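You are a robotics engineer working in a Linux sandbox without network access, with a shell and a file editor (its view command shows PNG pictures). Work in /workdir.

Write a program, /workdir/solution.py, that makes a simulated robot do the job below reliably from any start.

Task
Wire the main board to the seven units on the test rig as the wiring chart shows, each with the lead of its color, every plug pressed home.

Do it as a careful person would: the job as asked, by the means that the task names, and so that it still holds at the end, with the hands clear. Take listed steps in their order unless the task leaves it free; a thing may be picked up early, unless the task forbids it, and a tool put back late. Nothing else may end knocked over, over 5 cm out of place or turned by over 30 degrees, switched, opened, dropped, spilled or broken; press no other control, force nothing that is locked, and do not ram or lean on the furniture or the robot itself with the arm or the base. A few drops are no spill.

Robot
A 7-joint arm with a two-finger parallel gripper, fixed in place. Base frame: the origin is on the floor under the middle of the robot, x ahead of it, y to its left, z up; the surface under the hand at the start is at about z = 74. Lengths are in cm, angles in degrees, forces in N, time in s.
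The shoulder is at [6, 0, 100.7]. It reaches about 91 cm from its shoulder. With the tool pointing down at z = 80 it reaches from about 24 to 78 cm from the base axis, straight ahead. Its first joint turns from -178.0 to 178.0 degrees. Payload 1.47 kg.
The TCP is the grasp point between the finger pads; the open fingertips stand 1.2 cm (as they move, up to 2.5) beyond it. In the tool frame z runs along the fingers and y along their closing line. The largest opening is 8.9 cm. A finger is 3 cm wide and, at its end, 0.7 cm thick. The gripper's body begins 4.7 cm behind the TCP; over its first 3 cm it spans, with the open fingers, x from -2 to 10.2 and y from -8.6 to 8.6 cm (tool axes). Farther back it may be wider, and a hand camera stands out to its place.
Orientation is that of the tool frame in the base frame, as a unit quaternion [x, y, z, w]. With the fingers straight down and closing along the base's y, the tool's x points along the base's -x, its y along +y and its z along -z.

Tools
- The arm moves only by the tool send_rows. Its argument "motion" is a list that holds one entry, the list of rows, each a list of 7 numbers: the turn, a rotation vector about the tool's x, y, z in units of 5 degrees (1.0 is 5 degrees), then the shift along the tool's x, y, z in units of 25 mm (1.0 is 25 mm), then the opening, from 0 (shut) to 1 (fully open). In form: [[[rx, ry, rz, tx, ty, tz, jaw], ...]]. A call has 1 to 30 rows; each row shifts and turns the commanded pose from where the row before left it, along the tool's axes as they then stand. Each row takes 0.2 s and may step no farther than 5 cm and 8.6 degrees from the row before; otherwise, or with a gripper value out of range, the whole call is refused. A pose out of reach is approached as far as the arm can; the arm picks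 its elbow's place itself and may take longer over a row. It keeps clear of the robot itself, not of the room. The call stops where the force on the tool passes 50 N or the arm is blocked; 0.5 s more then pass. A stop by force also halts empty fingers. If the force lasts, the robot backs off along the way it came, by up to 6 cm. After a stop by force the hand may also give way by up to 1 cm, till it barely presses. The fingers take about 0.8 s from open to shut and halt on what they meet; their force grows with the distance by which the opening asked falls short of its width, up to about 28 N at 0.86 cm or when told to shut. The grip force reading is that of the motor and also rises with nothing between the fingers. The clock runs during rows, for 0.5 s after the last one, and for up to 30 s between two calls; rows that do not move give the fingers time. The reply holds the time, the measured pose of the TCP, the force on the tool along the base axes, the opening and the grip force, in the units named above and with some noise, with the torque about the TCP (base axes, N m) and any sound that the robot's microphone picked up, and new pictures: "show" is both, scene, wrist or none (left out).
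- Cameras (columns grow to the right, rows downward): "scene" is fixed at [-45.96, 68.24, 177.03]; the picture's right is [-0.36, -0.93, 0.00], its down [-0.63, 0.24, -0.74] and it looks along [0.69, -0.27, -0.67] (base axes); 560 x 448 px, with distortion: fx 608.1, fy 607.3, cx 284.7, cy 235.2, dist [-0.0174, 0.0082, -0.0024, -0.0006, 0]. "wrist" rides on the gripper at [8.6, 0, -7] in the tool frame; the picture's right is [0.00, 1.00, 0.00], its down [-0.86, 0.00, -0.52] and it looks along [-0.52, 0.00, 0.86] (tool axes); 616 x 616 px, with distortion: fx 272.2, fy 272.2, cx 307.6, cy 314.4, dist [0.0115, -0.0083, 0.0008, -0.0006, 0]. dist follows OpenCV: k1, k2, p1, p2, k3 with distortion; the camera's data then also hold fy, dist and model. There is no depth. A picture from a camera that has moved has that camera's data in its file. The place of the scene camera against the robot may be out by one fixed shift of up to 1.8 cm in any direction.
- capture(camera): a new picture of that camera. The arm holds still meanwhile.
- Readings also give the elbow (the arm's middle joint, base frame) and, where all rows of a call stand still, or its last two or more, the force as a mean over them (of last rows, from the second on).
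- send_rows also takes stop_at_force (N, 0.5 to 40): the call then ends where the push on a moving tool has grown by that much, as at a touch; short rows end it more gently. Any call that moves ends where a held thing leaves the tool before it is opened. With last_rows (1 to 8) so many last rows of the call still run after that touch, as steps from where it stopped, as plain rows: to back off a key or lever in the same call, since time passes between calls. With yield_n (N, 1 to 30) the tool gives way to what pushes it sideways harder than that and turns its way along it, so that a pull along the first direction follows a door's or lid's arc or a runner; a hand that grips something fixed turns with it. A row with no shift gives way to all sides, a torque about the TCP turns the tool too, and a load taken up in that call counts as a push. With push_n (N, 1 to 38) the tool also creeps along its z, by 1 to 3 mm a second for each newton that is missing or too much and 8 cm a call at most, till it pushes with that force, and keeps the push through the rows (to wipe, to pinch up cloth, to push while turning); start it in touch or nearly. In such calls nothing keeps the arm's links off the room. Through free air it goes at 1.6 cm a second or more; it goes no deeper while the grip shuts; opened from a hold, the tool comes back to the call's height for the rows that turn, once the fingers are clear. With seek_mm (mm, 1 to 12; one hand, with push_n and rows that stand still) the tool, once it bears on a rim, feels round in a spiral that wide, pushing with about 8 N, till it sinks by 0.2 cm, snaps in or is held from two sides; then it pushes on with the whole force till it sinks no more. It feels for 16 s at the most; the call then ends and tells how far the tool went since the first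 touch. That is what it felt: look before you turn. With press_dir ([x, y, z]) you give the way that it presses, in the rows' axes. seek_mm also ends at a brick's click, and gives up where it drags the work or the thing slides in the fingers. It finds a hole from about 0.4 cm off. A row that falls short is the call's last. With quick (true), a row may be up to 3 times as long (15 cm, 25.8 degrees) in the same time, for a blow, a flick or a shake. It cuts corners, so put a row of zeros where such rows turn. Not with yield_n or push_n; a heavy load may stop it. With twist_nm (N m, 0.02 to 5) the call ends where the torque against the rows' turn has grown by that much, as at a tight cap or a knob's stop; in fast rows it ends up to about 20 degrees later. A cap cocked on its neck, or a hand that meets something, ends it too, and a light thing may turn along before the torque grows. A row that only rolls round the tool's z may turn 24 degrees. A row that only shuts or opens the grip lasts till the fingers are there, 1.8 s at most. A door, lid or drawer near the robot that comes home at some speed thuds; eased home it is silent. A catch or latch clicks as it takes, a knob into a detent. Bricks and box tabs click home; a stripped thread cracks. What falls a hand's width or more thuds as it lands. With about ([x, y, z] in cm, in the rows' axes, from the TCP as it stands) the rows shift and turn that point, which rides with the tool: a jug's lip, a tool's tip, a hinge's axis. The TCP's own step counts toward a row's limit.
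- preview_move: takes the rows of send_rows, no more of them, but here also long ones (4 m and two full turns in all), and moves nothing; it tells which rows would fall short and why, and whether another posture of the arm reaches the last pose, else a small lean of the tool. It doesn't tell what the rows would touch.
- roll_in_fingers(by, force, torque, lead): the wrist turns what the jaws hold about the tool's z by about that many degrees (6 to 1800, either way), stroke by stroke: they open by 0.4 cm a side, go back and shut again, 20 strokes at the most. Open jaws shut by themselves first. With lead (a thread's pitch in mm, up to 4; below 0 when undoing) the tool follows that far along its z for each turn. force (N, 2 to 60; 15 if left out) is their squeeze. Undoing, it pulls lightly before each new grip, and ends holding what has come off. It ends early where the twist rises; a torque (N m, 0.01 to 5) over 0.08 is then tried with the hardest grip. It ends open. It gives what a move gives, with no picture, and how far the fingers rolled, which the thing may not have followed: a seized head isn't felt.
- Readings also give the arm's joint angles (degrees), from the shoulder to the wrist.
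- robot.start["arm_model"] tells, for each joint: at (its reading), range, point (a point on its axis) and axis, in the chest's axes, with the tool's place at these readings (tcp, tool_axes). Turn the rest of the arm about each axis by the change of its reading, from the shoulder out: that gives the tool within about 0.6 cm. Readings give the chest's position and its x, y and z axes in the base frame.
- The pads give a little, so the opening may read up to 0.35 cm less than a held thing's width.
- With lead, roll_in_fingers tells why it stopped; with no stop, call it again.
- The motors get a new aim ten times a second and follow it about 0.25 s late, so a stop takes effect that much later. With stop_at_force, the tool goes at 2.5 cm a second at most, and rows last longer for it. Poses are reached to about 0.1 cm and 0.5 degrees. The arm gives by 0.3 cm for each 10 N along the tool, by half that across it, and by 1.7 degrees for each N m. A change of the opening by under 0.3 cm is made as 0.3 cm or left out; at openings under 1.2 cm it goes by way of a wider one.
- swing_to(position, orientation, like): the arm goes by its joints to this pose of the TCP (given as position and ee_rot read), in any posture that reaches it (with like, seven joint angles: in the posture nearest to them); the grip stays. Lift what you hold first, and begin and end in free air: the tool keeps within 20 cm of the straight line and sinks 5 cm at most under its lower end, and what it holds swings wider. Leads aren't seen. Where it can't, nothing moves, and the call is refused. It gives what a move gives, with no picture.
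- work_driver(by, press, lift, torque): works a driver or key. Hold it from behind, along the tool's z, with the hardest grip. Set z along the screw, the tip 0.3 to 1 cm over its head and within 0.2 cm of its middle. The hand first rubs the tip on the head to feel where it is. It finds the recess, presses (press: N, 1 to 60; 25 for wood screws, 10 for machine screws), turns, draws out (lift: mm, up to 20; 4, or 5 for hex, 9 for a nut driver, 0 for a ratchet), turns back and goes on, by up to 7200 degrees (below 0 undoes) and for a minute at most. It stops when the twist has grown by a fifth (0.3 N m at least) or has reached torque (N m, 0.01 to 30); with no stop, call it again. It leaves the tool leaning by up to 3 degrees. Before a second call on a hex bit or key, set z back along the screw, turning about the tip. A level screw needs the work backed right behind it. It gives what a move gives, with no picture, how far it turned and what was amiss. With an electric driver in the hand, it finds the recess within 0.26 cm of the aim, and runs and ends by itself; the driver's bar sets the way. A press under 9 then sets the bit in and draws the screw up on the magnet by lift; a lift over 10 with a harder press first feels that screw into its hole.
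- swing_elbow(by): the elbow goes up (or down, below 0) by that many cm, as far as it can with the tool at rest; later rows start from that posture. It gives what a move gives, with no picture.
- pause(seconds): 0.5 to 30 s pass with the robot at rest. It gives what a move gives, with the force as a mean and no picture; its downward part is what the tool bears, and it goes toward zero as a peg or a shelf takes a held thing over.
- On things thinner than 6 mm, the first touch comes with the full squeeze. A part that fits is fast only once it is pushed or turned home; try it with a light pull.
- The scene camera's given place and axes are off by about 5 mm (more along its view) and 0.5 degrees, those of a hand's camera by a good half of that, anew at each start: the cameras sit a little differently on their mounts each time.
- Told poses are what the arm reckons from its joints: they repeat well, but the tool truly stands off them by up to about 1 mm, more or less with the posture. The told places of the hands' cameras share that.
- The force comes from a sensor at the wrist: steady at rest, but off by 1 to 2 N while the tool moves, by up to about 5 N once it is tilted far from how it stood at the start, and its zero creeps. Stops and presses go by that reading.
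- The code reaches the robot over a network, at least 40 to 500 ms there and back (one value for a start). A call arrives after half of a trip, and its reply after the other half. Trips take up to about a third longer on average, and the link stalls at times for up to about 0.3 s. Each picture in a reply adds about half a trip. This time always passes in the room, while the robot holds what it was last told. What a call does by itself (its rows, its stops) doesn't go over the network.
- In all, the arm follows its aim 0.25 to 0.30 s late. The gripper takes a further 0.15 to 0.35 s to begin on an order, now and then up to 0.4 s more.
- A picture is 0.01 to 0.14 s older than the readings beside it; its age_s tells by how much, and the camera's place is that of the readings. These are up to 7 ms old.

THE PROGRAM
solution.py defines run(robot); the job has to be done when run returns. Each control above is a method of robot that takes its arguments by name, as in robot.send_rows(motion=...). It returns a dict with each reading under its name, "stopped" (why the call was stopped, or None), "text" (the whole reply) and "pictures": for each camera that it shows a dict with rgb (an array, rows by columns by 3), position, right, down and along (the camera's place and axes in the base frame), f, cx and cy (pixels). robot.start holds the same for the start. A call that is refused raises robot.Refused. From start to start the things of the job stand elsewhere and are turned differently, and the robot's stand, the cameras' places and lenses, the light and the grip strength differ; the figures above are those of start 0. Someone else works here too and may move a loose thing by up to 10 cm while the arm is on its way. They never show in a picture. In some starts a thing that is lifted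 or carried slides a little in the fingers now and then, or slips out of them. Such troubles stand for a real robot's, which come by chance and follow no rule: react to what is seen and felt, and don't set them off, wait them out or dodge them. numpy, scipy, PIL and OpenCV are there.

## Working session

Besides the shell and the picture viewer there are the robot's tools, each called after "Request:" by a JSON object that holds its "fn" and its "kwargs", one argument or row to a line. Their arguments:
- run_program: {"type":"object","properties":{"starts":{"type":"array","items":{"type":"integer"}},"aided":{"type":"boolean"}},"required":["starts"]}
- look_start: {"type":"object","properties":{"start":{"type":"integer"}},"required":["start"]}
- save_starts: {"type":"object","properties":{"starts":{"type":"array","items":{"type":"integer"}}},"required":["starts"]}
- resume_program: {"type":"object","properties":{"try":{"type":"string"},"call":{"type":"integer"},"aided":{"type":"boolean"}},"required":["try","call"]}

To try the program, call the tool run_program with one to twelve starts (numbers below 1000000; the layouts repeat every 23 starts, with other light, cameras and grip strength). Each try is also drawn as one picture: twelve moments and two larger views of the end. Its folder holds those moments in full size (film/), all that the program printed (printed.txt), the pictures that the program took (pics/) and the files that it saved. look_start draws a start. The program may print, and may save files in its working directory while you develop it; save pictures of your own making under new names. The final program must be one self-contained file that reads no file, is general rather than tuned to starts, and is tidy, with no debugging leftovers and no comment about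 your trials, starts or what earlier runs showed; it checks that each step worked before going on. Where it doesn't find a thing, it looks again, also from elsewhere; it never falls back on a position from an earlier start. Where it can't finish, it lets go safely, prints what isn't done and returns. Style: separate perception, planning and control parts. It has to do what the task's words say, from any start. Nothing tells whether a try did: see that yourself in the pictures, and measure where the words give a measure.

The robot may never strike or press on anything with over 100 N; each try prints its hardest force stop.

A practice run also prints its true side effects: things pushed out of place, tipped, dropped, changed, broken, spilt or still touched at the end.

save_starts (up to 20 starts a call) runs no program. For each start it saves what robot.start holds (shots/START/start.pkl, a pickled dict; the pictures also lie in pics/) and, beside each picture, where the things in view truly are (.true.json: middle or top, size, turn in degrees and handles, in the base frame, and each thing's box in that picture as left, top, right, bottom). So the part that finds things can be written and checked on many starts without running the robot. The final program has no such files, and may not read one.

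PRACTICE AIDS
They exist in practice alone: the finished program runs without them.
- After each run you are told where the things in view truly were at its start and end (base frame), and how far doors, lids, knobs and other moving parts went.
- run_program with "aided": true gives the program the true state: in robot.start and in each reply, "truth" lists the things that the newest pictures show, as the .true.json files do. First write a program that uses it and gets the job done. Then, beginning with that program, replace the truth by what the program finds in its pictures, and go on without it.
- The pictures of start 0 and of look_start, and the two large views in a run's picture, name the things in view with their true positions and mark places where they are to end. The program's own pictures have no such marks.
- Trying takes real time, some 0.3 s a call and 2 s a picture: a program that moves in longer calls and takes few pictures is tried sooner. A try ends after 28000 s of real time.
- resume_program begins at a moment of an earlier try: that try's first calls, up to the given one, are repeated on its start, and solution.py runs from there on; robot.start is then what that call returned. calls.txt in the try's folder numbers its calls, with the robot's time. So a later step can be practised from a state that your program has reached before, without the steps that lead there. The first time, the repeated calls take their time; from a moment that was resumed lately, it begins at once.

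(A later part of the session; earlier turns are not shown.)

```bash
cd /workdir && cat src/c_kin.py src/c_plan.py
```

```text
# ---------------------------------------------------------------- planning: the arm

# Spheres that cover wrist, gripper body and camera, in the tool frame: x, y, z, radius.
HAND = np.array([[0, 0, -25, 4.2], [0, 0, -20, 4.0], [0, 0, -15, 4.0], [0, 2.3, -10.5, 3.2], [0, -2.3, -10.5, 3.2],
                 [0, 3.4, -6.3, 2.2], [0, -3.4, -6.3, 2.2], [0, 0, -6.5, 2.2], [9.0, 0, -7.8, 2.2], [6.0, 0, -10.0, 1.2]])
# Spheres that cover one finger; y counts outward from its pad.
FINGER = np.array([[x, 0.35, z, 0.35] for x in (-1.2, -0.4, 0.4, 1.2) for z in (2.15, 1.3, 0.4)] +
                  [[x, y, z, r] for x in (-0.8, 0.8) for y, z, r in ((0.7, -0.8, 0.7), (1.0, -2.2, 0.9), (2.0, -3.8, 1.3))])
FINGER_REACH, FINGER_WIDTH = 2.45, 3.0


class Kinematics:
    """The arm's model; every method works on a batch of postures (degrees)."""

    def __init__(self, start):
        model = start["arm_model"]
        chest = Pose(np.array(start["chest position"], float), np.array(start["chest axes"], float).T)
        self.zero = np.array(model["at"], float)
        self.low, self.high = np.array(model["range"], float).T
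        self.points = chest.out(model["point"])
        self.axes = unit(np.array(model["axis"], float) @ chest.R.T)
        self.cross = np.array([np.cross(np.eye(3), axis) for axis in self.axes])
        self.tool = Pose(chest.out(model["tcp"]),
                         from_rotvec(rotvec(chest.R @ np.array(model["tool_axes"], float).T)))

    def forward(self, q):
        """Tool positions and rotations, and each joint's point and axis."""
        count = len(q)
        angles = np.radians(q - self.zero)[:, :, None, None]
        joints = np.eye(3) + np.sin(angles) * self.cross + (1 - np.cos(angles)) * (self.cross @ self.cross)
        R, shift = np.tile(np.eye(3), (count, 1, 1)), np.zeros((count, 3))
        points, directions = np.empty((count, 7, 3)), np.empty((count, 7, 3))
        for i in range(7):
            points[:, i], directions[:, i] = R @ self.points[i] + shift, R @ self.axes[i]
            R = R @ joints[:, i]
            shift = points[:, i] - R @ self.points[i]
        return R @ self.tool.p + shift, R @ self.tool.R, points, directions

    def inverse(self, pose, q, rounds):
        """Least joint motion from q to the pose, as the arm itself resolves it; also the miss in cm."""
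        for remaining in range(rounds, -1, -1):
            p, R, points, directions = self.forward(q)
            error = np.hstack([(pose.p - p) / 30, rotvec(pose.R @ R.transpose(0, 2, 1))])
            if not remaining:
                return q, 30 * np.linalg.norm(error, axis=1)
            Jt = np.concatenate([np.cross(directions, p[:, None] - points) / 30, directions], axis=2)
            step = (Jt @ np.linalg.solve(Jt.transpose(0, 2, 1) @ Jt + 1e-3 * np.eye(6), error[..., None]))[..., 0]
            step *= np.minimum(1, 0.4 / (np.abs(step).max(axis=1, keepdims=True) + 1e-9))
            q = np.clip(q + np.degrees(step), self.low, self.high)

    def postures(self, pose, near):
        """A spread of distinct postures that reach the pose."""
        bearing = heading(pose.p - self.points[0])
        seeds = [near] + [[wrap(bearing - swivel * side), side * (20 + 0.5 * abs(swivel)), swivel * side, 100,
                           roll, pitch, spin]
                          for swivel in (-60, -30, 0, 30, 60) for side in (1, -1)
                          for roll, pitch in ((0, 70), (80, 70), (-80, 70), (150, 30), (-150, 30))
                          for spin in (-110, 0, 110)]
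        q, miss = self.inverse(pose, np.array(seeds, float), 22)
        kept = []
        for posture in q[miss < 0.05]:
            if all(np.abs(posture - other).max() > 12 for other in kept):
                kept.append(posture)
        return np.array(kept).reshape(-1, 7)

    def spheres(self, q):
        """Centres and radii of spheres that cover elbow, forearm, wrist and hand."""
        p, R, points, a = self.forward(q)
        elbow, wrist = points[:, 3], points[:, 5]
        links = [(elbow, 5.5), (elbow - 6 * a[:, 3], 5.5), (wrist - 25 * a[:, 4], 5.0),
                 (wrist - 25 * a[:, 4] - 6 * a[:, 3], 5.0), (wrist - 17 * a[:, 4], 4.8),
                 (wrist - 9 * a[:, 4] - 3 * a[:, 5], 4.5), (wrist + a[:, 5], 4.0), (wrist - 4.5 * a[:, 5], 4.2)]
        hand = p[:, None] + HAND[:, :3] @ R.transpose(0, 2, 1)
        return (np.concatenate([np.stack([c for c, _ in links], axis=1), hand], axis=1),
                np.r_[[r for _, r in links], HAND[:, 3]])

    def self_clearance(self, centres, radii):
        """The gap between wrist or hand and the arm's own column, stand and upper arm."""
        shoulder, outer, size = self.points[0], centres[:, 6:], radii[6:]
        nearest = shoulder + UP * np.clip(outer[..., 2:] - shoulder[2], -100, 0)
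        column = np.linalg.norm(outer - nearest, axis=2) - size - 9.0
        limb = centres[:, :1] - shoulder
        share = np.clip(((outer - shoulder) * limb).sum(2) / (limb ** 2).sum(2), 0, 1)
        upper = np.linalg.norm(outer - shoulder - share[..., None] * limb, axis=2) - size - 7.5
        hand = np.linalg.norm(centres[:, 11:, None] - centres[:, None, 2:6], axis=3) - radii[11:, None] - radii[2:6]
        return np.minimum(np.minimum(column, upper).min(axis=1), hand.min(axis=(1, 2)) + 1.0)


class Room:
    """What the arm must keep off: the bench top and a set of boxes."""

    def __init__(self, boxes=()):
        self.boxes = dict(boxes)

    def put(self, name, frame, low, high):
        low, high = np.array(low, float), np.array(high, float)
        self.boxes[name] = (Pose(frame.out((low + high) / 2), frame.R), (high - low) / 2)

    def box_gap(self, points):
        gap = np.full(points.shape[:-1], np.inf)
        for frame, half in self.boxes.values():
            beyond = np.abs(frame.into(points)) - half
            gap = np.minimum(gap, np.linalg.norm(np.maximum(beyond, 0), axis=-1) + np.minimum(beyond.max(axis=-1), 0))
        return gap

    def gap(self, points):
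        return np.minimum(points[..., 2] - BENCH_Z, self.box_gap(points))

    def hand_gap(self, tool, opening):
        """The clearance of the hand and its fingers at this pose and opening."""
        finger = FINGER + [0, opening / 2, 0, 0]
        spheres = np.vstack([HAND + [0, 0, 0, 0.2], finger, finger * [1, -1, 1, 1]])
        return float((self.gap(tool.out(spheres[:, :3])) - spheres[:, 3]).min())


class Planner:
    """Chooses postures in which a tool path stays reachable and clear, and ways to get into them."""

    def __init__(self, kinematics, room):
        self.kinematics, self.room = kinematics, room
        self.random = np.random.default_rng(0)

    def margin(self, q):
        """The smallest reserve of each posture, in cm or what counts as much; below 0 is unsafe."""
        model = self.kinematics
        centres, radii = model.spheres(q)
        gaps = self.room.gap(centres) - radii
        hand = gaps[:, -len(HAND):].min(axis=1)
        limits = np.minimum(q - model.low, model.high - q).min(axis=1)
        return np.minimum.reduce([gaps[:, :-len(HAND)].min(axis=1) - 2.0, np.where(hand < 0, hand, np.inf),
                                  model.self_clearance(centres, radii) - 2.0, (limits - 2) / 3, (q[:, 3] - 25) / 4])

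    def follow(self, q, start, waypoints):
        """The margins and last postures when the tool goes along the waypoints from each of q."""
        worst, q = np.full(len(q), np.inf), q.copy()
        for pose in subdivide(start, waypoints, 4.0, 10.0):
            live = worst >= 0
            if not live.any():
                break
            before = q[live]
            q[live], miss = self.kinematics.inverse(pose, before, 3)
            jump = np.abs(q[live] - before).max(axis=1)
            worst[live] = np.minimum.reduce([worst[live], self.margin(q[live]), np.where(miss > 0.3, -miss, np.inf),
                                             (50 - jump) / 5])
        return worst, q

    def can_follow(self, now, start, waypoints, reserve=0.0):
        return self.follow(now[None], start, waypoints)[0][0] >= reserve

    def starts(self, now, waypoints, reserve):
        """Postures at the first waypoint from which the rest can be followed, the best first."""
        q = self.kinematics.postures(waypoints[0], now)
        if not len(q):
            return q
        margins = np.minimum(self.margin(q), self.follow(q, waypoints[0], waypoints[1:])[0])
        elbow = self.kinematics.forward(q)[2][:, 3, 2] - self.kinematics.points[0, 2]
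        worth = np.minimum(margins, 3.0) + np.minimum(elbow, 20) / 12 - np.abs(q - now).max(axis=1) / 100
        return q[[index for index in np.argsort(-worth) if margins[index] >= reserve]]

    def swing_margin(self, starts, goals):
        """The margins of straight joint moves, which must stay high and near the straight line."""
        shares = np.linspace(0, 1, 15)[:, None, None]
        q = (starts + shares * (goals - starts)).reshape(-1, 7)
        tips = self.kinematics.forward(q)[0].reshape(len(shares), -1, 3)
        astray = np.linalg.norm(tips - tips[0] - shares * (tips[-1] - tips[0]), axis=2)
        sunk = np.minimum(tips[0, :, 2], tips[-1, :, 2]) - tips[..., 2]
        centres, radii = self.kinematics.spheres(q)
        low = (self.room.gap(centres) - radii).min(axis=1).reshape(len(shares), -1)
        margins = [self.margin(q).reshape(len(shares), -1), low - 4, self.room.gap(tips) - 8, 16 - astray, 3.5 - sunk]
        margins = np.array(margins)
        return (margins[:, 1:] - np.minimum(margins[:, :1], 0) * (1.5 - 1.5 * shares[1:, 0])).min(axis=(0, 1))

    def swings(self, now, goal):
        """Postures to swing through in order to reach the goal; empty if no safe way is found."""
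        if self.swing_margin(now[None], goal[None])[0] >= 0:
            return [goal]
        for stops, spread in ((1, 15), (1, 35), (2, 20), (2, 40)):
            shares = np.linspace(0, 1, stops + 2)[:, None, None]
            chains = now + shares * (goal - now) + np.zeros((1, 300, 7))
            chains[1:-1] += self.random.normal(0, spread, (1, 300, 7)) + self.random.normal(0, 8, (stops, 300, 7))
            safe = np.minimum.reduce([self.swing_margin(a, b) for a, b in zip(chains, chains[1:])]) >= 0
            safe &= (chains[1:-1, :, 3] < 145).all(axis=0)
            if safe.any():
                lengths = np.abs(np.diff(chains, axis=0)).max(axis=2).sum(axis=0)
                return list(chains[1:, np.argmin(np.where(safe, lengths, np.inf))])
        return []


# ---------------------------------------------------------------- planning: looks, grips and ways

CAMERA = np.array([8.6, 0.0, -7.0])     # the hand camera's place in the tool frame
CAMERA_DIP = 31.1                       # the angle between its view and the fingers
TRAVEL_HEIGHT = 22.0                    # the tool crosses the bench this high, above the cords' arches
HANG_HEIGHT = 30.0                      # a plug held this high lifts the lead's other plug off the bench

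# `plug` is the plug's pose with its x toward the camera, and `hold` the tool's pose in that frame.
Grip = namedtuple("Grip", "plug hold width opening")


def gaze(target, distance, side, tilt, slant=0.0, above=10.0):
    """The tool pose from which the camera sees the target `above` degrees over the picture's middle.

    The camera is on the hand's `side` (a heading) and stands `tilt` degrees out that way from the target's
    vertical, and `slant` degrees across."""
    def leaning(degrees):
        return -UP * np.cos(np.radians(degrees)) - level(side) * np.sin(np.radians(degrees))

    R = axes(leaning(tilt + above - CAMERA_DIP), level(side))
    return Pose(target, turn(level(side), slant)) @ Pose(-distance * leaning(tilt) - R @ CAMERA, R)


def raised(tool):
    return tool.moved(UP * max(BENCH_Z + TRAVEL_HEIGHT - tool.p[2], 0))


def stereo_ways(target, side):
    """Pairs of tool poses that see the target from two directions, the handiest first."""
    for aside in (0, 40, -40, 90, -90, 180):
        for tilt, slants in itertools.product((-12, -30, 10), ((-22, 22), (-40, 0), (40, 0))):
            yield [gaze(target, 21.0, side + aside, tilt, slant) for slant in slants]


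def hold(depth, lean):
    """The tool in the frame of a plug `depth` thick: it leans back over the cord, fingers behind the front face."""
    R = turn([0, 1, 0], lean - 90)
    corner = np.array([0.22 - depth / 2, 0, ROUND_BODY[2] - 0.25 - FINGER_WIDTH * np.cos(np.radians(lean))])
    return Pose(corner + FINGER_WIDTH / 2 * R[:, 0] - FINGER_REACH * R[:, 2], R)


def grips(lead, plug, leans, room):
    """The grips on a plug for which the hand has room, the best first."""
    found = []
    for quarter, twist, (rank, lean) in itertools.product(range(4), (0, 12, -12, 25, -25), enumerate(leans)):
        depth, width = 2 * np.roll(lead.body[:2], quarter)
        frame = plug.turned(UP, 90 * quarter + twist)
        relative = hold(depth, lean)
        slope = abs(frame.R[2, 1])
        if (frame @ relative).R[2, 2] > -0.25 or slope > 0.6 or frame.R[2, 0] < -0.3:
            continue
        for play in (1.6, 0.9):
            tips = (frame @ relative).out([[x, y * (width + play + 1.4) / 2, FINGER_REACH] for x in (-1.5, 1.5) for y in (-1, 1)])
            lift = max(BENCH_Z + 0.15 - tips[:, 2].min(), 0) / max(frame.R[2, 0], 0.4)
            grip = Grip(frame, relative.moved([lift, 0, 0]), width, width + play)
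            if lift < 0.4 and room.hand_gap(frame @ grip.hold, grip.opening) > 0.05:
                found.append((0.3 * rank + abs(twist) / 10 + 4 * lift + 2 * slope + (play < 1), grip))
                break
    return [grip for _, grip in sorted(found, key=lambda item: item[0])]


def squared(grip, tool):
    """The grip as it stands once the fingers have shut at this pose, centring the plug and squaring it up."""
    plug = tool.inverse() @ grip.plug
    along = unit(plug.R[:, 2] * [1, 0, 1])
    plug = Pose(plug.p * [1, 0, 1], axes(along, np.cross([0, 1, 0], along)))
    return grip._replace(plug=tool @ plug, hold=plug.inverse())


def seats(rig, socket, lead, grip, sides, room):
    """The plug's poses in a socket for which the hand has room, with the camera toward each of `sides`."""
    for side in sides:
        if lead.body is FLAT_BODY and side % 180 != (0 if grip.width > 1.5 else 90):
            continue
        seat = rig @ Pose(SOCKETS[socket] + UP * lead.body[2], plug_axes(side, 90))
        if room.hand_gap(seat @ grip.hold, grip.width + 0.7) > 0.05:
            yield seat


def attitude(plug):
    """The heading toward which a plug tips, and how far it dips."""
    yaw = heading(plug.R[:, 1]) + 90
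    return yaw, float(np.degrees(np.arctan2(-plug.R[2, 2], plug.R[:, 2] @ level(yaw))))


def sweep(stops):
    """Plug poses through stops given as position, heading and dip, which all change evenly."""
    poses = [Pose(stops[0][0], plug_axes(*stops[0][1:]))]
    for first, second in zip(stops, stops[1:]):
        count = int(np.ceil((abs(second[1] - first[1]) + abs(second[2] - first[2]) + 1) / 35))
        for share in np.arange(1, count + 1) / count:
            place, yaw, dip = (a + share * (b - a) for a, b in zip(first, second))
            poses.append(Pose(place, plug_axes(yaw, dip)))
    return poses


def turns(start, goal):
    """The goal heading as reached from the start by the short and, unless it is far, by the long way round."""
    short = wrap(goal - start)
    return [start + short] + ([start + short - np.sign(short) * 360] if abs(short) > 90 else [])


def above(place, height):
    return np.r_[place[:2], BENCH_Z + height]


def hoist(plug, tail):
    """Stops that lift a plug till its lead hangs free, without dragging the `tail` end far."""
    yaw, dip = attitude(plug)
    over = plug.p + 0.55 * (tail - plug.p)
    return [(plug.p + 5 * UP, yaw, dip), (above(over, HANG_HEIGHT - 5), yaw, 25), (above(over, HANG_HEIGHT), yaw, 25)]


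def laying_ways(rig, first_stops, outward, landing, last_stops):
    """Ways that set a hanging lead's free plug down at `landing` and draw the cord out toward `outward`."""
    yaw, place = first_stops[-1][1], rig.out([*landing, 0]) + 7 * outward * rig.R[:, 0]
    for drawing in turns(yaw, heading(outward * rig.R[:, 0])):
        yield sweep(first_stops + [(above(place, HANG_HEIGHT), drawing, 25), (above(place, HANG_HEIGHT - 7), drawing, 25)]
                    + last_stops(drawing))


def ways_to_board(rig, lead, grip, first_stops, room):
    """Ways into the board's socket that leave the other plug lying in front of the rig."""
    along = SOCKETS[lead.board, 0]
    for swing, outward in itertools.product((0, 30, 60, 90, 180), (np.sign(along),) if along else (1, -1)):
        for seat in seats(rig, lead.board, lead, grip, [-90 + outward * (90 - swing)], room):
            def last_stops(drawing):
                yaw = drawing + wrap(attitude(seat)[0] - drawing + outward) - outward
                return [(rig.out([along - 3 * outward, -8, 17]), (drawing + yaw) / 2, 55), (seat.p + 7 * UP, yaw, 90)]

            for way in laying_ways(rig, first_stops, outward, (along - 19 * outward, -15), last_stops):
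                yield way + [seat]


def ways_to_bench(rig, lead, grip, first_stops, room):
    """Ways that lay the whole lead out along the free strip in front of the rig."""
    for outward in (-1, 1):
        end = rig.out([13 * outward, -14, (lead.body[:2].sum() - grip.width / 2) + 0.15])
        yield from laying_ways(rig, first_stops, outward, (-19 * outward, -14),
                               lambda drawing: [(end + 4 * UP, drawing, 0), (end, drawing, 0)])


def ways_to_unit(rig, lead, grip, room):
    """Ways that take a half-connected lead's free plug over the board into its unit's socket."""
    yaw, dip = attitude(grip.plug)
    toward = np.sign(SOCKETS[lead.unit, 0] - SOCKETS[lead.board, 0]) or 1
    sides = [-90 + toward * swing for swing in (0, 30, -30, 60, -60, 90, -90, 180)]
    for seat in seats(rig, lead.unit, lead, grip, sides, room):
        middle = (grip.plug.p + rig.out(SOCKETS[lead.board]) + seat.p) / 3
        for goal in turns(yaw, attitude(seat)[0]):
            yield sweep([(grip.plug.p + 4 * UP, yaw, dip),
                         (above(0.6 * grip.plug.p + 0.4 * middle, 13), yaw + 0.15 * (goal - yaw), max(dip, 40)),
                         (above(middle, 18), yaw + 0.7 * (goal - yaw), 80),
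                         (above(seat.p, 16), goal, 90)]) + [seat]


def withdrawal(tool):
    """Back along the fingers from a plug that has been let go, and up."""
    clear = tool.at([0, 0, -5])
    return [clear, raised(clear)]


def tool_path(grip, way):
    """The tool's poses for taking the plug along its way and leaving it at the end."""
    path = [pose @ grip.hold for pose in way]
    return path + withdrawal(path[-1])


def furnish(room, rig):
    """Enters the rig and the wall behind it."""
    room.put("plate", rig, [-22.6, -7.1, 0], [22.6, 14.1, 0.85])
    room.put("board", rig, [-14.1, -6.4, 0], [14.1, 2.5, 2.9])
    room.put("board sockets", rig, [-12.1, -1.3, 0], [12.1, 1.3, 3.8])
    room.put("units", rig, [-22.4, 3.5, 0], [22.4, 13.5, 3.45])
    room.put("motors", rig, [-21.5, 8.9, 0], [21.5, 13.5, 5.0])
    room.put("wall", rig, [-120, 44, 0], [120, 70, 120])


def put_chart(room, chart, doubt):
    room.put("chart", chart, [-21.3 - doubt, 0, -4], [21.3 + doubt, 30.3 + doubt, 0.3 + doubt])
    room.put("chart stand", Pose(chart.p, axes(UP, chart.R[:, 0])), [-21.3, 0, 0], [21.3, 24, 1])
    room.put("chart back", Pose(chart.p, axes(UP, chart.R[:, 0])), [-21.3, 12, 0], [21.3, 24, 22])


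def put_plug(room, name, lead, plug):
    room.put(name, plug, -lead.body - BOOT_LENGTH * UP, lead.body + PIN_LENGTH * UP)
```

```bash
cd /workdir && cat src/d_arm.py src/e_job.py tmp/dev.py
```

```text
# ---------------------------------------------------------------- control: the arm


class Setback(Exception):
    """A step did not go as planned; the caller looks again and retries."""


class Arm:
    """Sends moves to the robot and keeps its latest readings."""

    FULL_OPENING = 8.9

    def __init__(self, robot, room):
        self.robot = robot
        self.planner = Planner(Kinematics(robot.start), room)
        self.opening = robot.start["width"]
        self.mount = None
        self.note(robot.start)

    def note(self, reply):
        self.pose = Pose(np.array(reply["position"], float), Rotation.from_quat(reply["ee_rot"]).as_matrix())
        self.q = np.array(reply["joint angles"], float)
        self.force = np.array(reply["ft_force"], float)
        self.width = reply["width"]
        return reply

    def send(self, rows, **options):
        jaw = float(np.clip(self.opening / self.FULL_OPENING, 0, 1))
        return self.note(self.robot.send_rows(motion=[[[float(x) for x in row] + [jaw] for row in rows]], **options))

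    def try_move(self, waypoints, step=4.5, **options):
        """Goes through the waypoints in straight lines; returns the last reply."""
        poses = [self.pose] + subdivide(self.pose, waypoints, step, 8.0)
        rows = [np.r_[np.degrees(rotvec(a.R.T @ b.R)) / 5, a.into(b.p) / 2.5] for a, b in zip(poses, poses[1:])]
        for first in range(0, len(rows), 30):
            reply = self.send(rows[first:first + 30], **options)
            if reply["stopped"]:
                break
        return reply

    def move(self, waypoints, step=4.5):
        stopped = self.try_move(waypoints, step)["stopped"]
        if stopped:
            raise Setback(f"the arm was stopped: {stopped}")

    def jaws(self, opening):
        self.opening = opening
        self.send([np.zeros(6)] * 2)

    def look(self, camera="wrist"):
        return View(self.robot.capture(camera=camera)["pictures"][camera], self.mount if camera == "wrist" else None)

    def rise(self):
        if raised(self.pose).p[2] > self.pose.p[2] + 1:
            self.move([raised(self.pose)])

    def swing(self, posture):
        position, R = self.planner.kinematics.forward(posture[None])[:2]
        reply = self.note(self.robot.swing_to(position=position[0].tolist(), like=posture.tolist(),
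                                              orientation=Rotation.from_matrix(R[0]).as_quat().tolist()))
        if reply["stopped"]:
            raise Setback(f"the arm was stopped: {reply['stopped']}")

    def reach(self, way, reserve=0.5):
        """Brings the tool to a way's first pose, in a posture that suits the rest; tells whether there is one."""
        planner = self.planner
        near = np.linalg.norm(way[0].p - self.pose.p) < 16 and angle_between(way[0].R, self.pose.R) < 70
        lead_in = [way[0]] if near else [raised(self.pose), raised(way[0]), way[0]]
        if angle_between(way[0].R, self.pose.R) < 110 and planner.can_follow(self.q, self.pose, lead_in + way[1:] + [raised(way[-1])], 2.0):
            self.move(lead_in)
            return True
        for posture in planner.starts(self.q, [raised(way[0])] + way + [raised(way[-1])], reserve)[:4]:
            self.rise()
            try:
                stops = planner.swings(self.q, posture)
                for stop in stops:
                    self.swing(stop)
            except self.robot.Refused:
                continue
            if stops and planner.can_follow(self.q, self.pose, way):
                self.move([way[0]])
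                return True
        return False

    def reach_any(self, ways):
        """Goes to the start of the first of these ways that the arm can follow, and returns it."""
        for way in ways:
            if min(self.planner.room.hand_gap(pose, 3.0) for pose in way) > 2 and self.reach(way):
                return way
        raise Setback("the arm finds no pose from which to look")


# ---------------------------------------------------------------- control: the job

# Places on the bench, in the rig's frame, over which loose leads are looked for.
SEARCH_SPOTS = ((-36, 6), (36, 6), (0, -10), (-48, -8), (48, -8), (-44, 24), (44, 24))
# How far the tool leans from square to the plug, in order of preference.
PLUGGING_LEANS, CARRYING_LEANS = (60, 64, 55, 68, 50, 72), (20, 0, 40, 60)


class Job:
    """Surveys the rig and connects the leads one by one."""

    def __init__(self, robot):
        self.robot = robot
        self.room = Room()
        self.arm = Arm(robot, self.room)
        self.rig, self.leads = None, []
        self.seated = {}        # socket: the pose of the plug in it
        self.loose = {}         # colour: the poses of its plugs as last seen on the bench
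        self.buried = {}        # colour: how much of its cord lies under others
        self.held = None        # the lead and the grip, while a plug is in the fingers

    # ---- looking

    def view(self, target, distance, side=90, tilt=-10, above=15):
        """A picture of a place in the rig's frame, from about the direction asked for."""
        facing = heading(self.rig.R[:, 0]) + side
        self.arm.reach_any([gaze(self.rig.out(target), distance + back, facing + aside, tilt + lean, above=above)]
                           for back in (0, 5) for aside in (0, 25, -25) for lean in (0, -12, 12))
        return self.arm.look()

    def find_rig(self):
        views = [View(picture) for picture in self.robot.start["pictures"].values()]
        for bearing in (0, 40, -40, None):
            self.rig, score = max((locate_board(view) for view in views), key=lambda item: item[1])
            if score > 0.3:
                return views
            if bearing is not None:
                self.arm.reach_any([[gaze(above(45 * level(bearing), 0), 48, bearing, -10)]])
                views = [self.arm.look(), self.arm.look("scene")]
        raise Setback("the main board was not found")

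    def survey(self):
        """Measures the rig and the camera's mount, and reads the chart."""
        views = self.find_rig()
        furnish(self.room, self.rig)
        chart, score = max((locate_chart(view, self.rig) for view in views), key=lambda item: item[1])
        if score > 0.65:
            put_chart(self.room, chart, 3.0)
        else:
            self.room.put("chart", self.rig.at([0, 14, 0]).turned([1, 0, 0], 60), [-32, 0, -12], [32, 34, 0])
        top = self.view([0, 3, 3.7], 24, tilt=-12)
        self.rig, score = align_row(top, self.rig)
        if score < 0.45:
            raise Setback("the board's sockets were not found")
        front = self.view([0, 22, 13], 36, tilt=-35)
        sides = [self.view([0, 3, 3.7], 22, side, 25) for side in (0, -90)]
        self.rig, self.arm.mount, slots, agreeing = calibrate([top] + sides, self.rig)
        if agreeing < 3:
            raise Setback("the views of the sockets disagree")
        furnish(self.room, self.rig)
        front.camera = front.told @ self.arm.mount
        chart, score = locate_chart(front, self.rig)
        wiring, sureness = read_chart(front, chart, top, self.rig)
        if min(score, sureness) < 0.55:
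            raise Setback("the chart could not be read")
        put_chart(self.room, chart, 0.3)
        self.leads = [Lead(colour, FLAT_BODY if slots[board] else ROUND_BODY, board, COUNT + place)
                      for board, (colour, place) in enumerate(wiring)]

    def in_the_open(self, place, view):
        """Whether a place is on the bench, off the rig, and not hidden from this view."""
        along, away, _ = self.rig.into(place)
        sight = place + np.linspace(0, 1, 40)[:, None] * (view.camera.p - place)
        return abs(along) < 64 and -26 < away < 42 and self.room.box_gap(sight).min() > 0

    def unplugged(self):
        return [lead for lead in self.leads if lead.board not in self.seated]

    def scan(self, spot):
        """Updates what is known of the loose leads round a place on the bench."""
        view = self.view([*spot, 0], 39, tilt=-18)
        for lead in self.unplugged():
            seen = lying_plugs(view, lead, self.in_the_open)
            elsewhere = [plug for plug in self.loose.get(lead.colour, [])
                         if np.linalg.norm(self.rig.into(plug.p)[:2] - spot) > 22
                         and all(np.linalg.norm(plug.p - other.p) > 11 for other in seen)]
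            self.loose[lead.colour] = (seen + elsewhere)[:2]
            if len(seen) == 2:
                others = [other for other in self.unplugged() if other is not lead]
                self.buried[lead.colour] = buried_length(view, lead, seen, others)

    def clutter(self, lead):
        """The room with the other leads' loose plugs in it."""
        room = Room(self.room.boxes)
        for other in self.unplugged():
            for index, plug in enumerate(self.loose.get(other.colour, []) if other is not lead else []):
                put_plug(room, (other.colour, index), other, plug)
        return room

    def inspect(self, lead, place, side, reach):
        """The exact pose of the lead's plug within `reach` of a place, from two close views."""
        for _ in range(3):
            way = self.arm.reach_any(stereo_ways(place, side))
            views = [self.arm.look()]
            self.arm.move(way[1:])
            views.append(self.arm.look())
            found = standing_plugs(views, lead, lambda point, view: np.linalg.norm(point - place) < reach
                                   and self.in_the_open(point, view))
            if not found:
                side += 50
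                continue
            plug = min(found, key=lambda pose: np.linalg.norm(pose.p - place))
            if np.linalg.norm(plug.p - place) < 7:
                return plug
            place = plug.p
        raise Setback(f"the {lead.colour} plug was not found")

    # ---- handling a plug

    def plans(self, lead, plug, leans, ways_for):
        """Grips on a plug, each with a whole tool path that the arm can follow, the safest first."""
        candidates = grips(lead, plug, leans, self.clutter(lead))[:8]
        for reserve, grip in itertools.product((1.5, 0.4), candidates):
            tool = grip.plug @ grip.hold
            if not len(self.arm.planner.starts(self.arm.q, [tool.moved(8 * UP), tool], reserve)):
                continue
            for way in itertools.islice(ways_for(grip), 5):
                path = [tool.moved(8 * UP), tool] + tool_path(grip, way)
                if len(self.arm.planner.starts(self.arm.q, [raised(tool)] + path, reserve)):
                    yield grip, path, reserve

    def approach(self, lead, plug, leans, ways_for):
        """Brings the hand over a plug, in a grip and posture that suit one of the ways; returns the grip."""
        for grip, path, reserve in itertools.islice(self.plans(lead, plug, leans, ways_for), 4):
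            self.arm.opening = grip.opening
            if self.arm.reach(path, reserve):
                return grip
        raise Setback(f"the arm finds no grip on the {lead.colour} plug")

    def grasp(self, lead, grip):
        """Closes in on the plug, following it if it has shifted, and takes it."""
        for height in (2.4, 0.0):
            self.arm.move([(grip.plug @ grip.hold).moved(height * UP)], step=2.0 if height else 1.0)
            seen = follow_plug(self.arm.look(), lead, grip.plug, grip.width)
            if seen is None:
                raise Setback(f"the {lead.colour} plug is not where it was")
            grip = grip._replace(plug=seen)
        offset = (grip.plug @ grip.hold).inverse() @ self.arm.pose
        if np.linalg.norm(offset.p) > 0.2 or angle_between(offset.R, np.eye(3)) > 6:
            self.arm.move([grip.plug @ grip.hold])
        self.arm.jaws(0)
        if abs(self.arm.width - grip.width) > 0.17:
            raise Setback(f"the fingers did not close squarely on the {lead.colour} plug")
        grip = squared(grip, self.arm.pose)
        self.held = (lead, grip)
        return grip

    def carry(self, grip, ways):
        """Takes the held plug along the first of the ways that the arm can follow, to just over its end."""
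        for way in ways:
            path = tool_path(grip, way)
            if self.arm.planner.can_follow(self.arm.q, self.arm.pose, path):
                self.arm.move(path[:1], step=2.0)
                self.arm.move(path[1:len(way) - 1])
                if abs(self.arm.width - grip.width) > 0.2:
                    raise Setback("the plug slipped from the fingers")
                return way[-1]
        raise Setback("the arm finds no way on with the plug")

    def press_home(self, grip, seat):
        """Feels the held plug into its socket and pushes till it snaps in."""
        tool = seat @ grip.hold
        for spiral in (4, 8):
            self.arm.move([tool.moved(UP * (PIN_LENGTH + 0.4))], step=2.5)
            touch = self.arm.try_move([tool], step=0.3, stop_at_force=3)
            push = self.arm.send([np.zeros(6)] * 3, push_n=25, seek_mm=spiral, press_dir=(grip.hold.R.T @ UP).tolist())
            if any("snap" in str(reply.get("heard")) for reply in (touch, push)):
                return
        raise Setback("the plug did not snap in")

    def let_go(self):
        self.arm.jaws(self.arm.width + 0.8)
        self.held = None
        self.arm.move(withdrawal(self.arm.pose), step=3.0)

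    def seat(self, lead, socket, grip, ways):
        seat = self.carry(grip, ways)
        self.press_home(grip, seat)
        self.let_go()
        self.seated[socket] = seat
        put_plug(self.room, socket, lead, seat)

    # ---- the steps of one lead

    def tail(self, lead, plug):
        """Where the lead's other plug is."""
        others = [other.p for other in self.loose.get(lead.colour, []) if np.linalg.norm(other.p - plug.p) > 11]
        return others[0] if others else plug.out([0, 0, -28])

    def loose_ways(self, lead, ways_to):
        return lambda grip: ways_to(self.rig, lead, grip, hoist(grip.plug, self.tail(lead, grip.plug)), self.room)

    def pick_up(self, lead, plug, leans, ways_to):
        """Takes a loose lead by one plug; returns the grip and the ways on from there."""
        ways_for = self.loose_ways(lead, ways_to)
        plug = self.inspect(lead, plug.p, heading(plug.R[:, 2]), 12)
        grip = self.grasp(lead, self.approach(lead, plug, leans, ways_for))
        return grip, ways_for(grip)

    def connect_board(self, lead, plug):
        self.seat(lead, lead.board, *self.pick_up(lead, plug, PLUGGING_LEANS, ways_to_board))

    def lay_out(self, lead, plug):
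        grip, ways = self.pick_up(lead, plug, CARRYING_LEANS, ways_to_bench)
        self.arm.try_move([self.carry(grip, ways) @ grip.hold], step=1.0)
        self.let_go()
        self.loose[lead.colour], self.buried[lead.colour] = [], 0.0
        self.scan((0, -10))

    def connect_unit(self, lead):
        def ways_for(grip):
            return ways_to_unit(self.rig, lead, grip, self.room)

        socket = self.rig.out(SOCKETS[lead.board])
        outward = np.sign(self.seated[lead.board].R[:, 0] @ self.rig.R[:, 0] + np.sign(SOCKETS[lead.board, 0]) * 2)
        place = self.rig.out([SOCKETS[lead.board, 0] - 15 * outward, -13, 1])
        grip = self.approach(lead, self.inspect(lead, place, heading(place - socket), 22), PLUGGING_LEANS, ways_for)
        grip = self.grasp(lead, grip)
        self.seat(lead, lead.unit, grip, ways_for(grip))

    def next_step(self):
        for lead in self.leads:
            if lead.board in self.seated and lead.unit not in self.seated and lead.colour not in self.given_up:
                self.current = lead
                return self.connect_unit(lead)
        leads = sorted((lead for lead in self.unplugged() if lead.colour not in self.given_up),
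                       key=lambda lead: (self.buried.get(lead.colour, 0) > 0.25, lead.body is not FLAT_BODY,
                                         abs(SOCKETS[lead.unit, 0])))
        lead = self.current = leads[0]
        for leans, ways_to, step in ((PLUGGING_LEANS, ways_to_board, self.connect_board),
                                     (CARRYING_LEANS, ways_to_bench, self.lay_out)):
            for plug in sorted(self.loose.get(lead.colour, []), key=lambda pose: -pose.R[:, 2] @ pose.p):
                if any(self.plans(lead, plug, leans, self.loose_ways(lead, ways_to))):
                    return step(lead, plug)
        raise Setback(f"no plug of the {lead.colour} lead can be taken")

    def work(self):
        self.given_up, failures = set(), {}
        self.survey()
        for spot in SEARCH_SPOTS[:2]:
            self.scan(spot)
        while any(lead.unit not in self.seated and lead.colour not in self.given_up for lead in self.leads):
            try:
                self.next_step()
                lead = self.current
                if lead.unit in self.seated and self.unplugged():
                    side = self.rig.into(self.loose[lead.colour][0].p)[0] > 0
                    self.scan(SEARCH_SPOTS[int(side)])
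            except Setback as setback:
                print(setback)
                failures[self.current.colour] = failures.get(self.current.colour, 0) + 1
                if failures[self.current.colour] >= 2:
                    self.given_up.add(self.current.colour)
                self.let_go()
        self.arm.rise()


def run(robot):
    Job(robot).work()


# ---- practice instrumentation (never part of the final file)
import pickle as _pk, time as _time
np.set_printoptions(precision=2,suppress=True,linewidth=220)
_S=dict(t=0,truth=[],job=None,n=0,call=0)
def _ypr(R):
    z=R[:,2]; y=heading(z); p=-np.degrees(np.arcsin(z[2])); r=heading((plug_axes(y,p).T@R)[:,0]); return np.array([y,p,r]).round(0)
def _pl(P):
    r=_S['job'].rig; P=r.inverse()@P; return f'{P.p} {_ypr(P.R)}'
def _log(*a):
    s=f"[{_S['call']} {_S['t']:.0f}s] "+' '.join(str(x) for x in a)
    open('log.txt','a').write(s+'\n')
def _truth(colour,P):
    c=[t for t in _S['truth'] if t['name']==colour+' plug']
    if not c: return ''
    t=min(c,key=lambda t:np.linalg.norm(t['centre']-P.p)); y=_ypr(P.R)
    return f"| err {P.into(t['centre'])-[0,0,.08]} dpitch {90-t['tilt']-y[1]:.0f} dyaw {(t['yaw']+90-y[0]+90)%180-90:.0f}"
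class _Rob:
    def __init__(s,r): s.r=r; s.start=r.start; s.Refused=r.Refused
    def __getattr__(s,n):
        def f(**k):
            _S['call']+=1
            try: rep=getattr(s.r,n)(**k)
            except s.r.Refused as e:
                _log('REFUSED',n,str(e)[:150],np.round(k.get('like',[]))); raise
            _S['t']=rep.get('time',_S['t']); _S['last']=rep
            if rep.get('truth') is not None and rep.get('pictures'): _S['truth']=rep['truth']
            if n=='capture':
                _S['n']+=1; p=dict(rep['pictures'][k['camera']]); p['rgb']=cv2.imencode('.png',p['rgb'])[1]
                j=_S['job']; _pk.dump(dict(pic=p,truth=rep.get('truth'),mount=j.arm.mount and tuple(j.arm.mount),rig=j.rig and tuple(j.rig),tool=tuple(j.arm.pose)),open(f"v{_S['call']:03d}.pkl",'wb'))
            elif n=='swing_to': _log('  swing',np.round(k['like']),'off',np.abs(np.array(rep['joint angles'])-k['like']).max().round())
            elif rep.get('stopped') or rep.get('heard'):
                _log('  >',(rep['stopped'] or '')[:70],'heard',rep.get('heard'),'went',rep.get('the tool went since the first touch'),'F',rep['ft_force'],'w',rep['width'])
            return rep
        return f
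def _wrap(cls,name,pre=None,post=None):
    g=getattr(cls,name)
    def f(self,*a,**k):
        if pre: pre(self,*a,**k)
        try: r=g(self,*a,**k)
        except Setback as e:
            if not getattr(e,'_l',0): e._l=1; _log('SETBACK',name,str(e)[:200],'w',_S['job'].arm.width,'q',_S['job'].arm.q.round())
            raise
        if post: post(self,r,*a,**k)
        return r
    setattr(cls,name,f)
def _gr(g): return f'plug {_pl(g.plug)} lean {np.degrees(np.arctan2(g.hold.R[2,2],-g.hold.R[0,2])):.0f} w {g.width:.1f} open {g.opening:.1f}'
def _inhand(self,lead,grip,tag):
    self.arm.look(); _log(tag,'w',self.arm.width,_truth(lead.colour,self.arm.pose@grip.hold.inverse()),'q',self.arm.q.round())
_wrap(Job,'survey',post=lambda s,r:_log('rig',s.rig.p,round(heading(s.rig.R[:,0]),1),'mount',s.arm.mount.p,np.degrees(rotvec(s.arm.mount.R)),[(l.colour,l.unit-7,int(l.body is FLAT_BODY)) for l in s.leads]))
_wrap(Job,'scan',post=lambda s,r,spot:_log('scan',spot,{l.colour:([s.rig.into(p.p)[:2].round().tolist() for p in s.loose.get(l.colour,[])],round(s.buried.get(l.colour,-1),2)) for l in s.unplugged() if any(np.linalg.norm(s.rig.into(p.p)[:2]-spot)<30 for p in s.loose.get(l.colour,[]))}))
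_wrap(Job,'inspect',post=lambda s,r,lead,*a:_log('inspect',lead.colour,_pl(r),_truth(lead.colour,r)))
_wrap(Job,'approach',post=lambda s,r,*a:_log('approach',r and _gr(r)))
_wrap(Job,'grasp',post=lambda s,r,lead,g:_log('grasped',_gr(r),'width',s.arm.width,_truth(lead.colour,r.plug)))
_wrap(Job,'carry',post=lambda s,r,g,w:(_log('carried to',(s.rig.inverse()@r).p,'side',round(attitude(s.rig.inverse()@r)[0])),_inhand(s,s.held[0],g,'inhand')))
_wrap(Job,'press_home',post=lambda s,r,g,seat:_log('HOME off',s.rig.R.T@((s.arm.pose@g.hold.inverse()).p-seat.p)))
for _n in ('connect_board','connect_unit','lay_out'): _wrap(Job,_n,pre=lambda s,lead,*a,_n=_n:_log('==',_n,lead.colour))
def run(robot):
    job=Job(_Rob(robot)); _S['job']=job
    try: job.work()
    finally:
        _log('end',sorted(job.seated)); print('seated',len(job.seated),'time',_S['t'])
```

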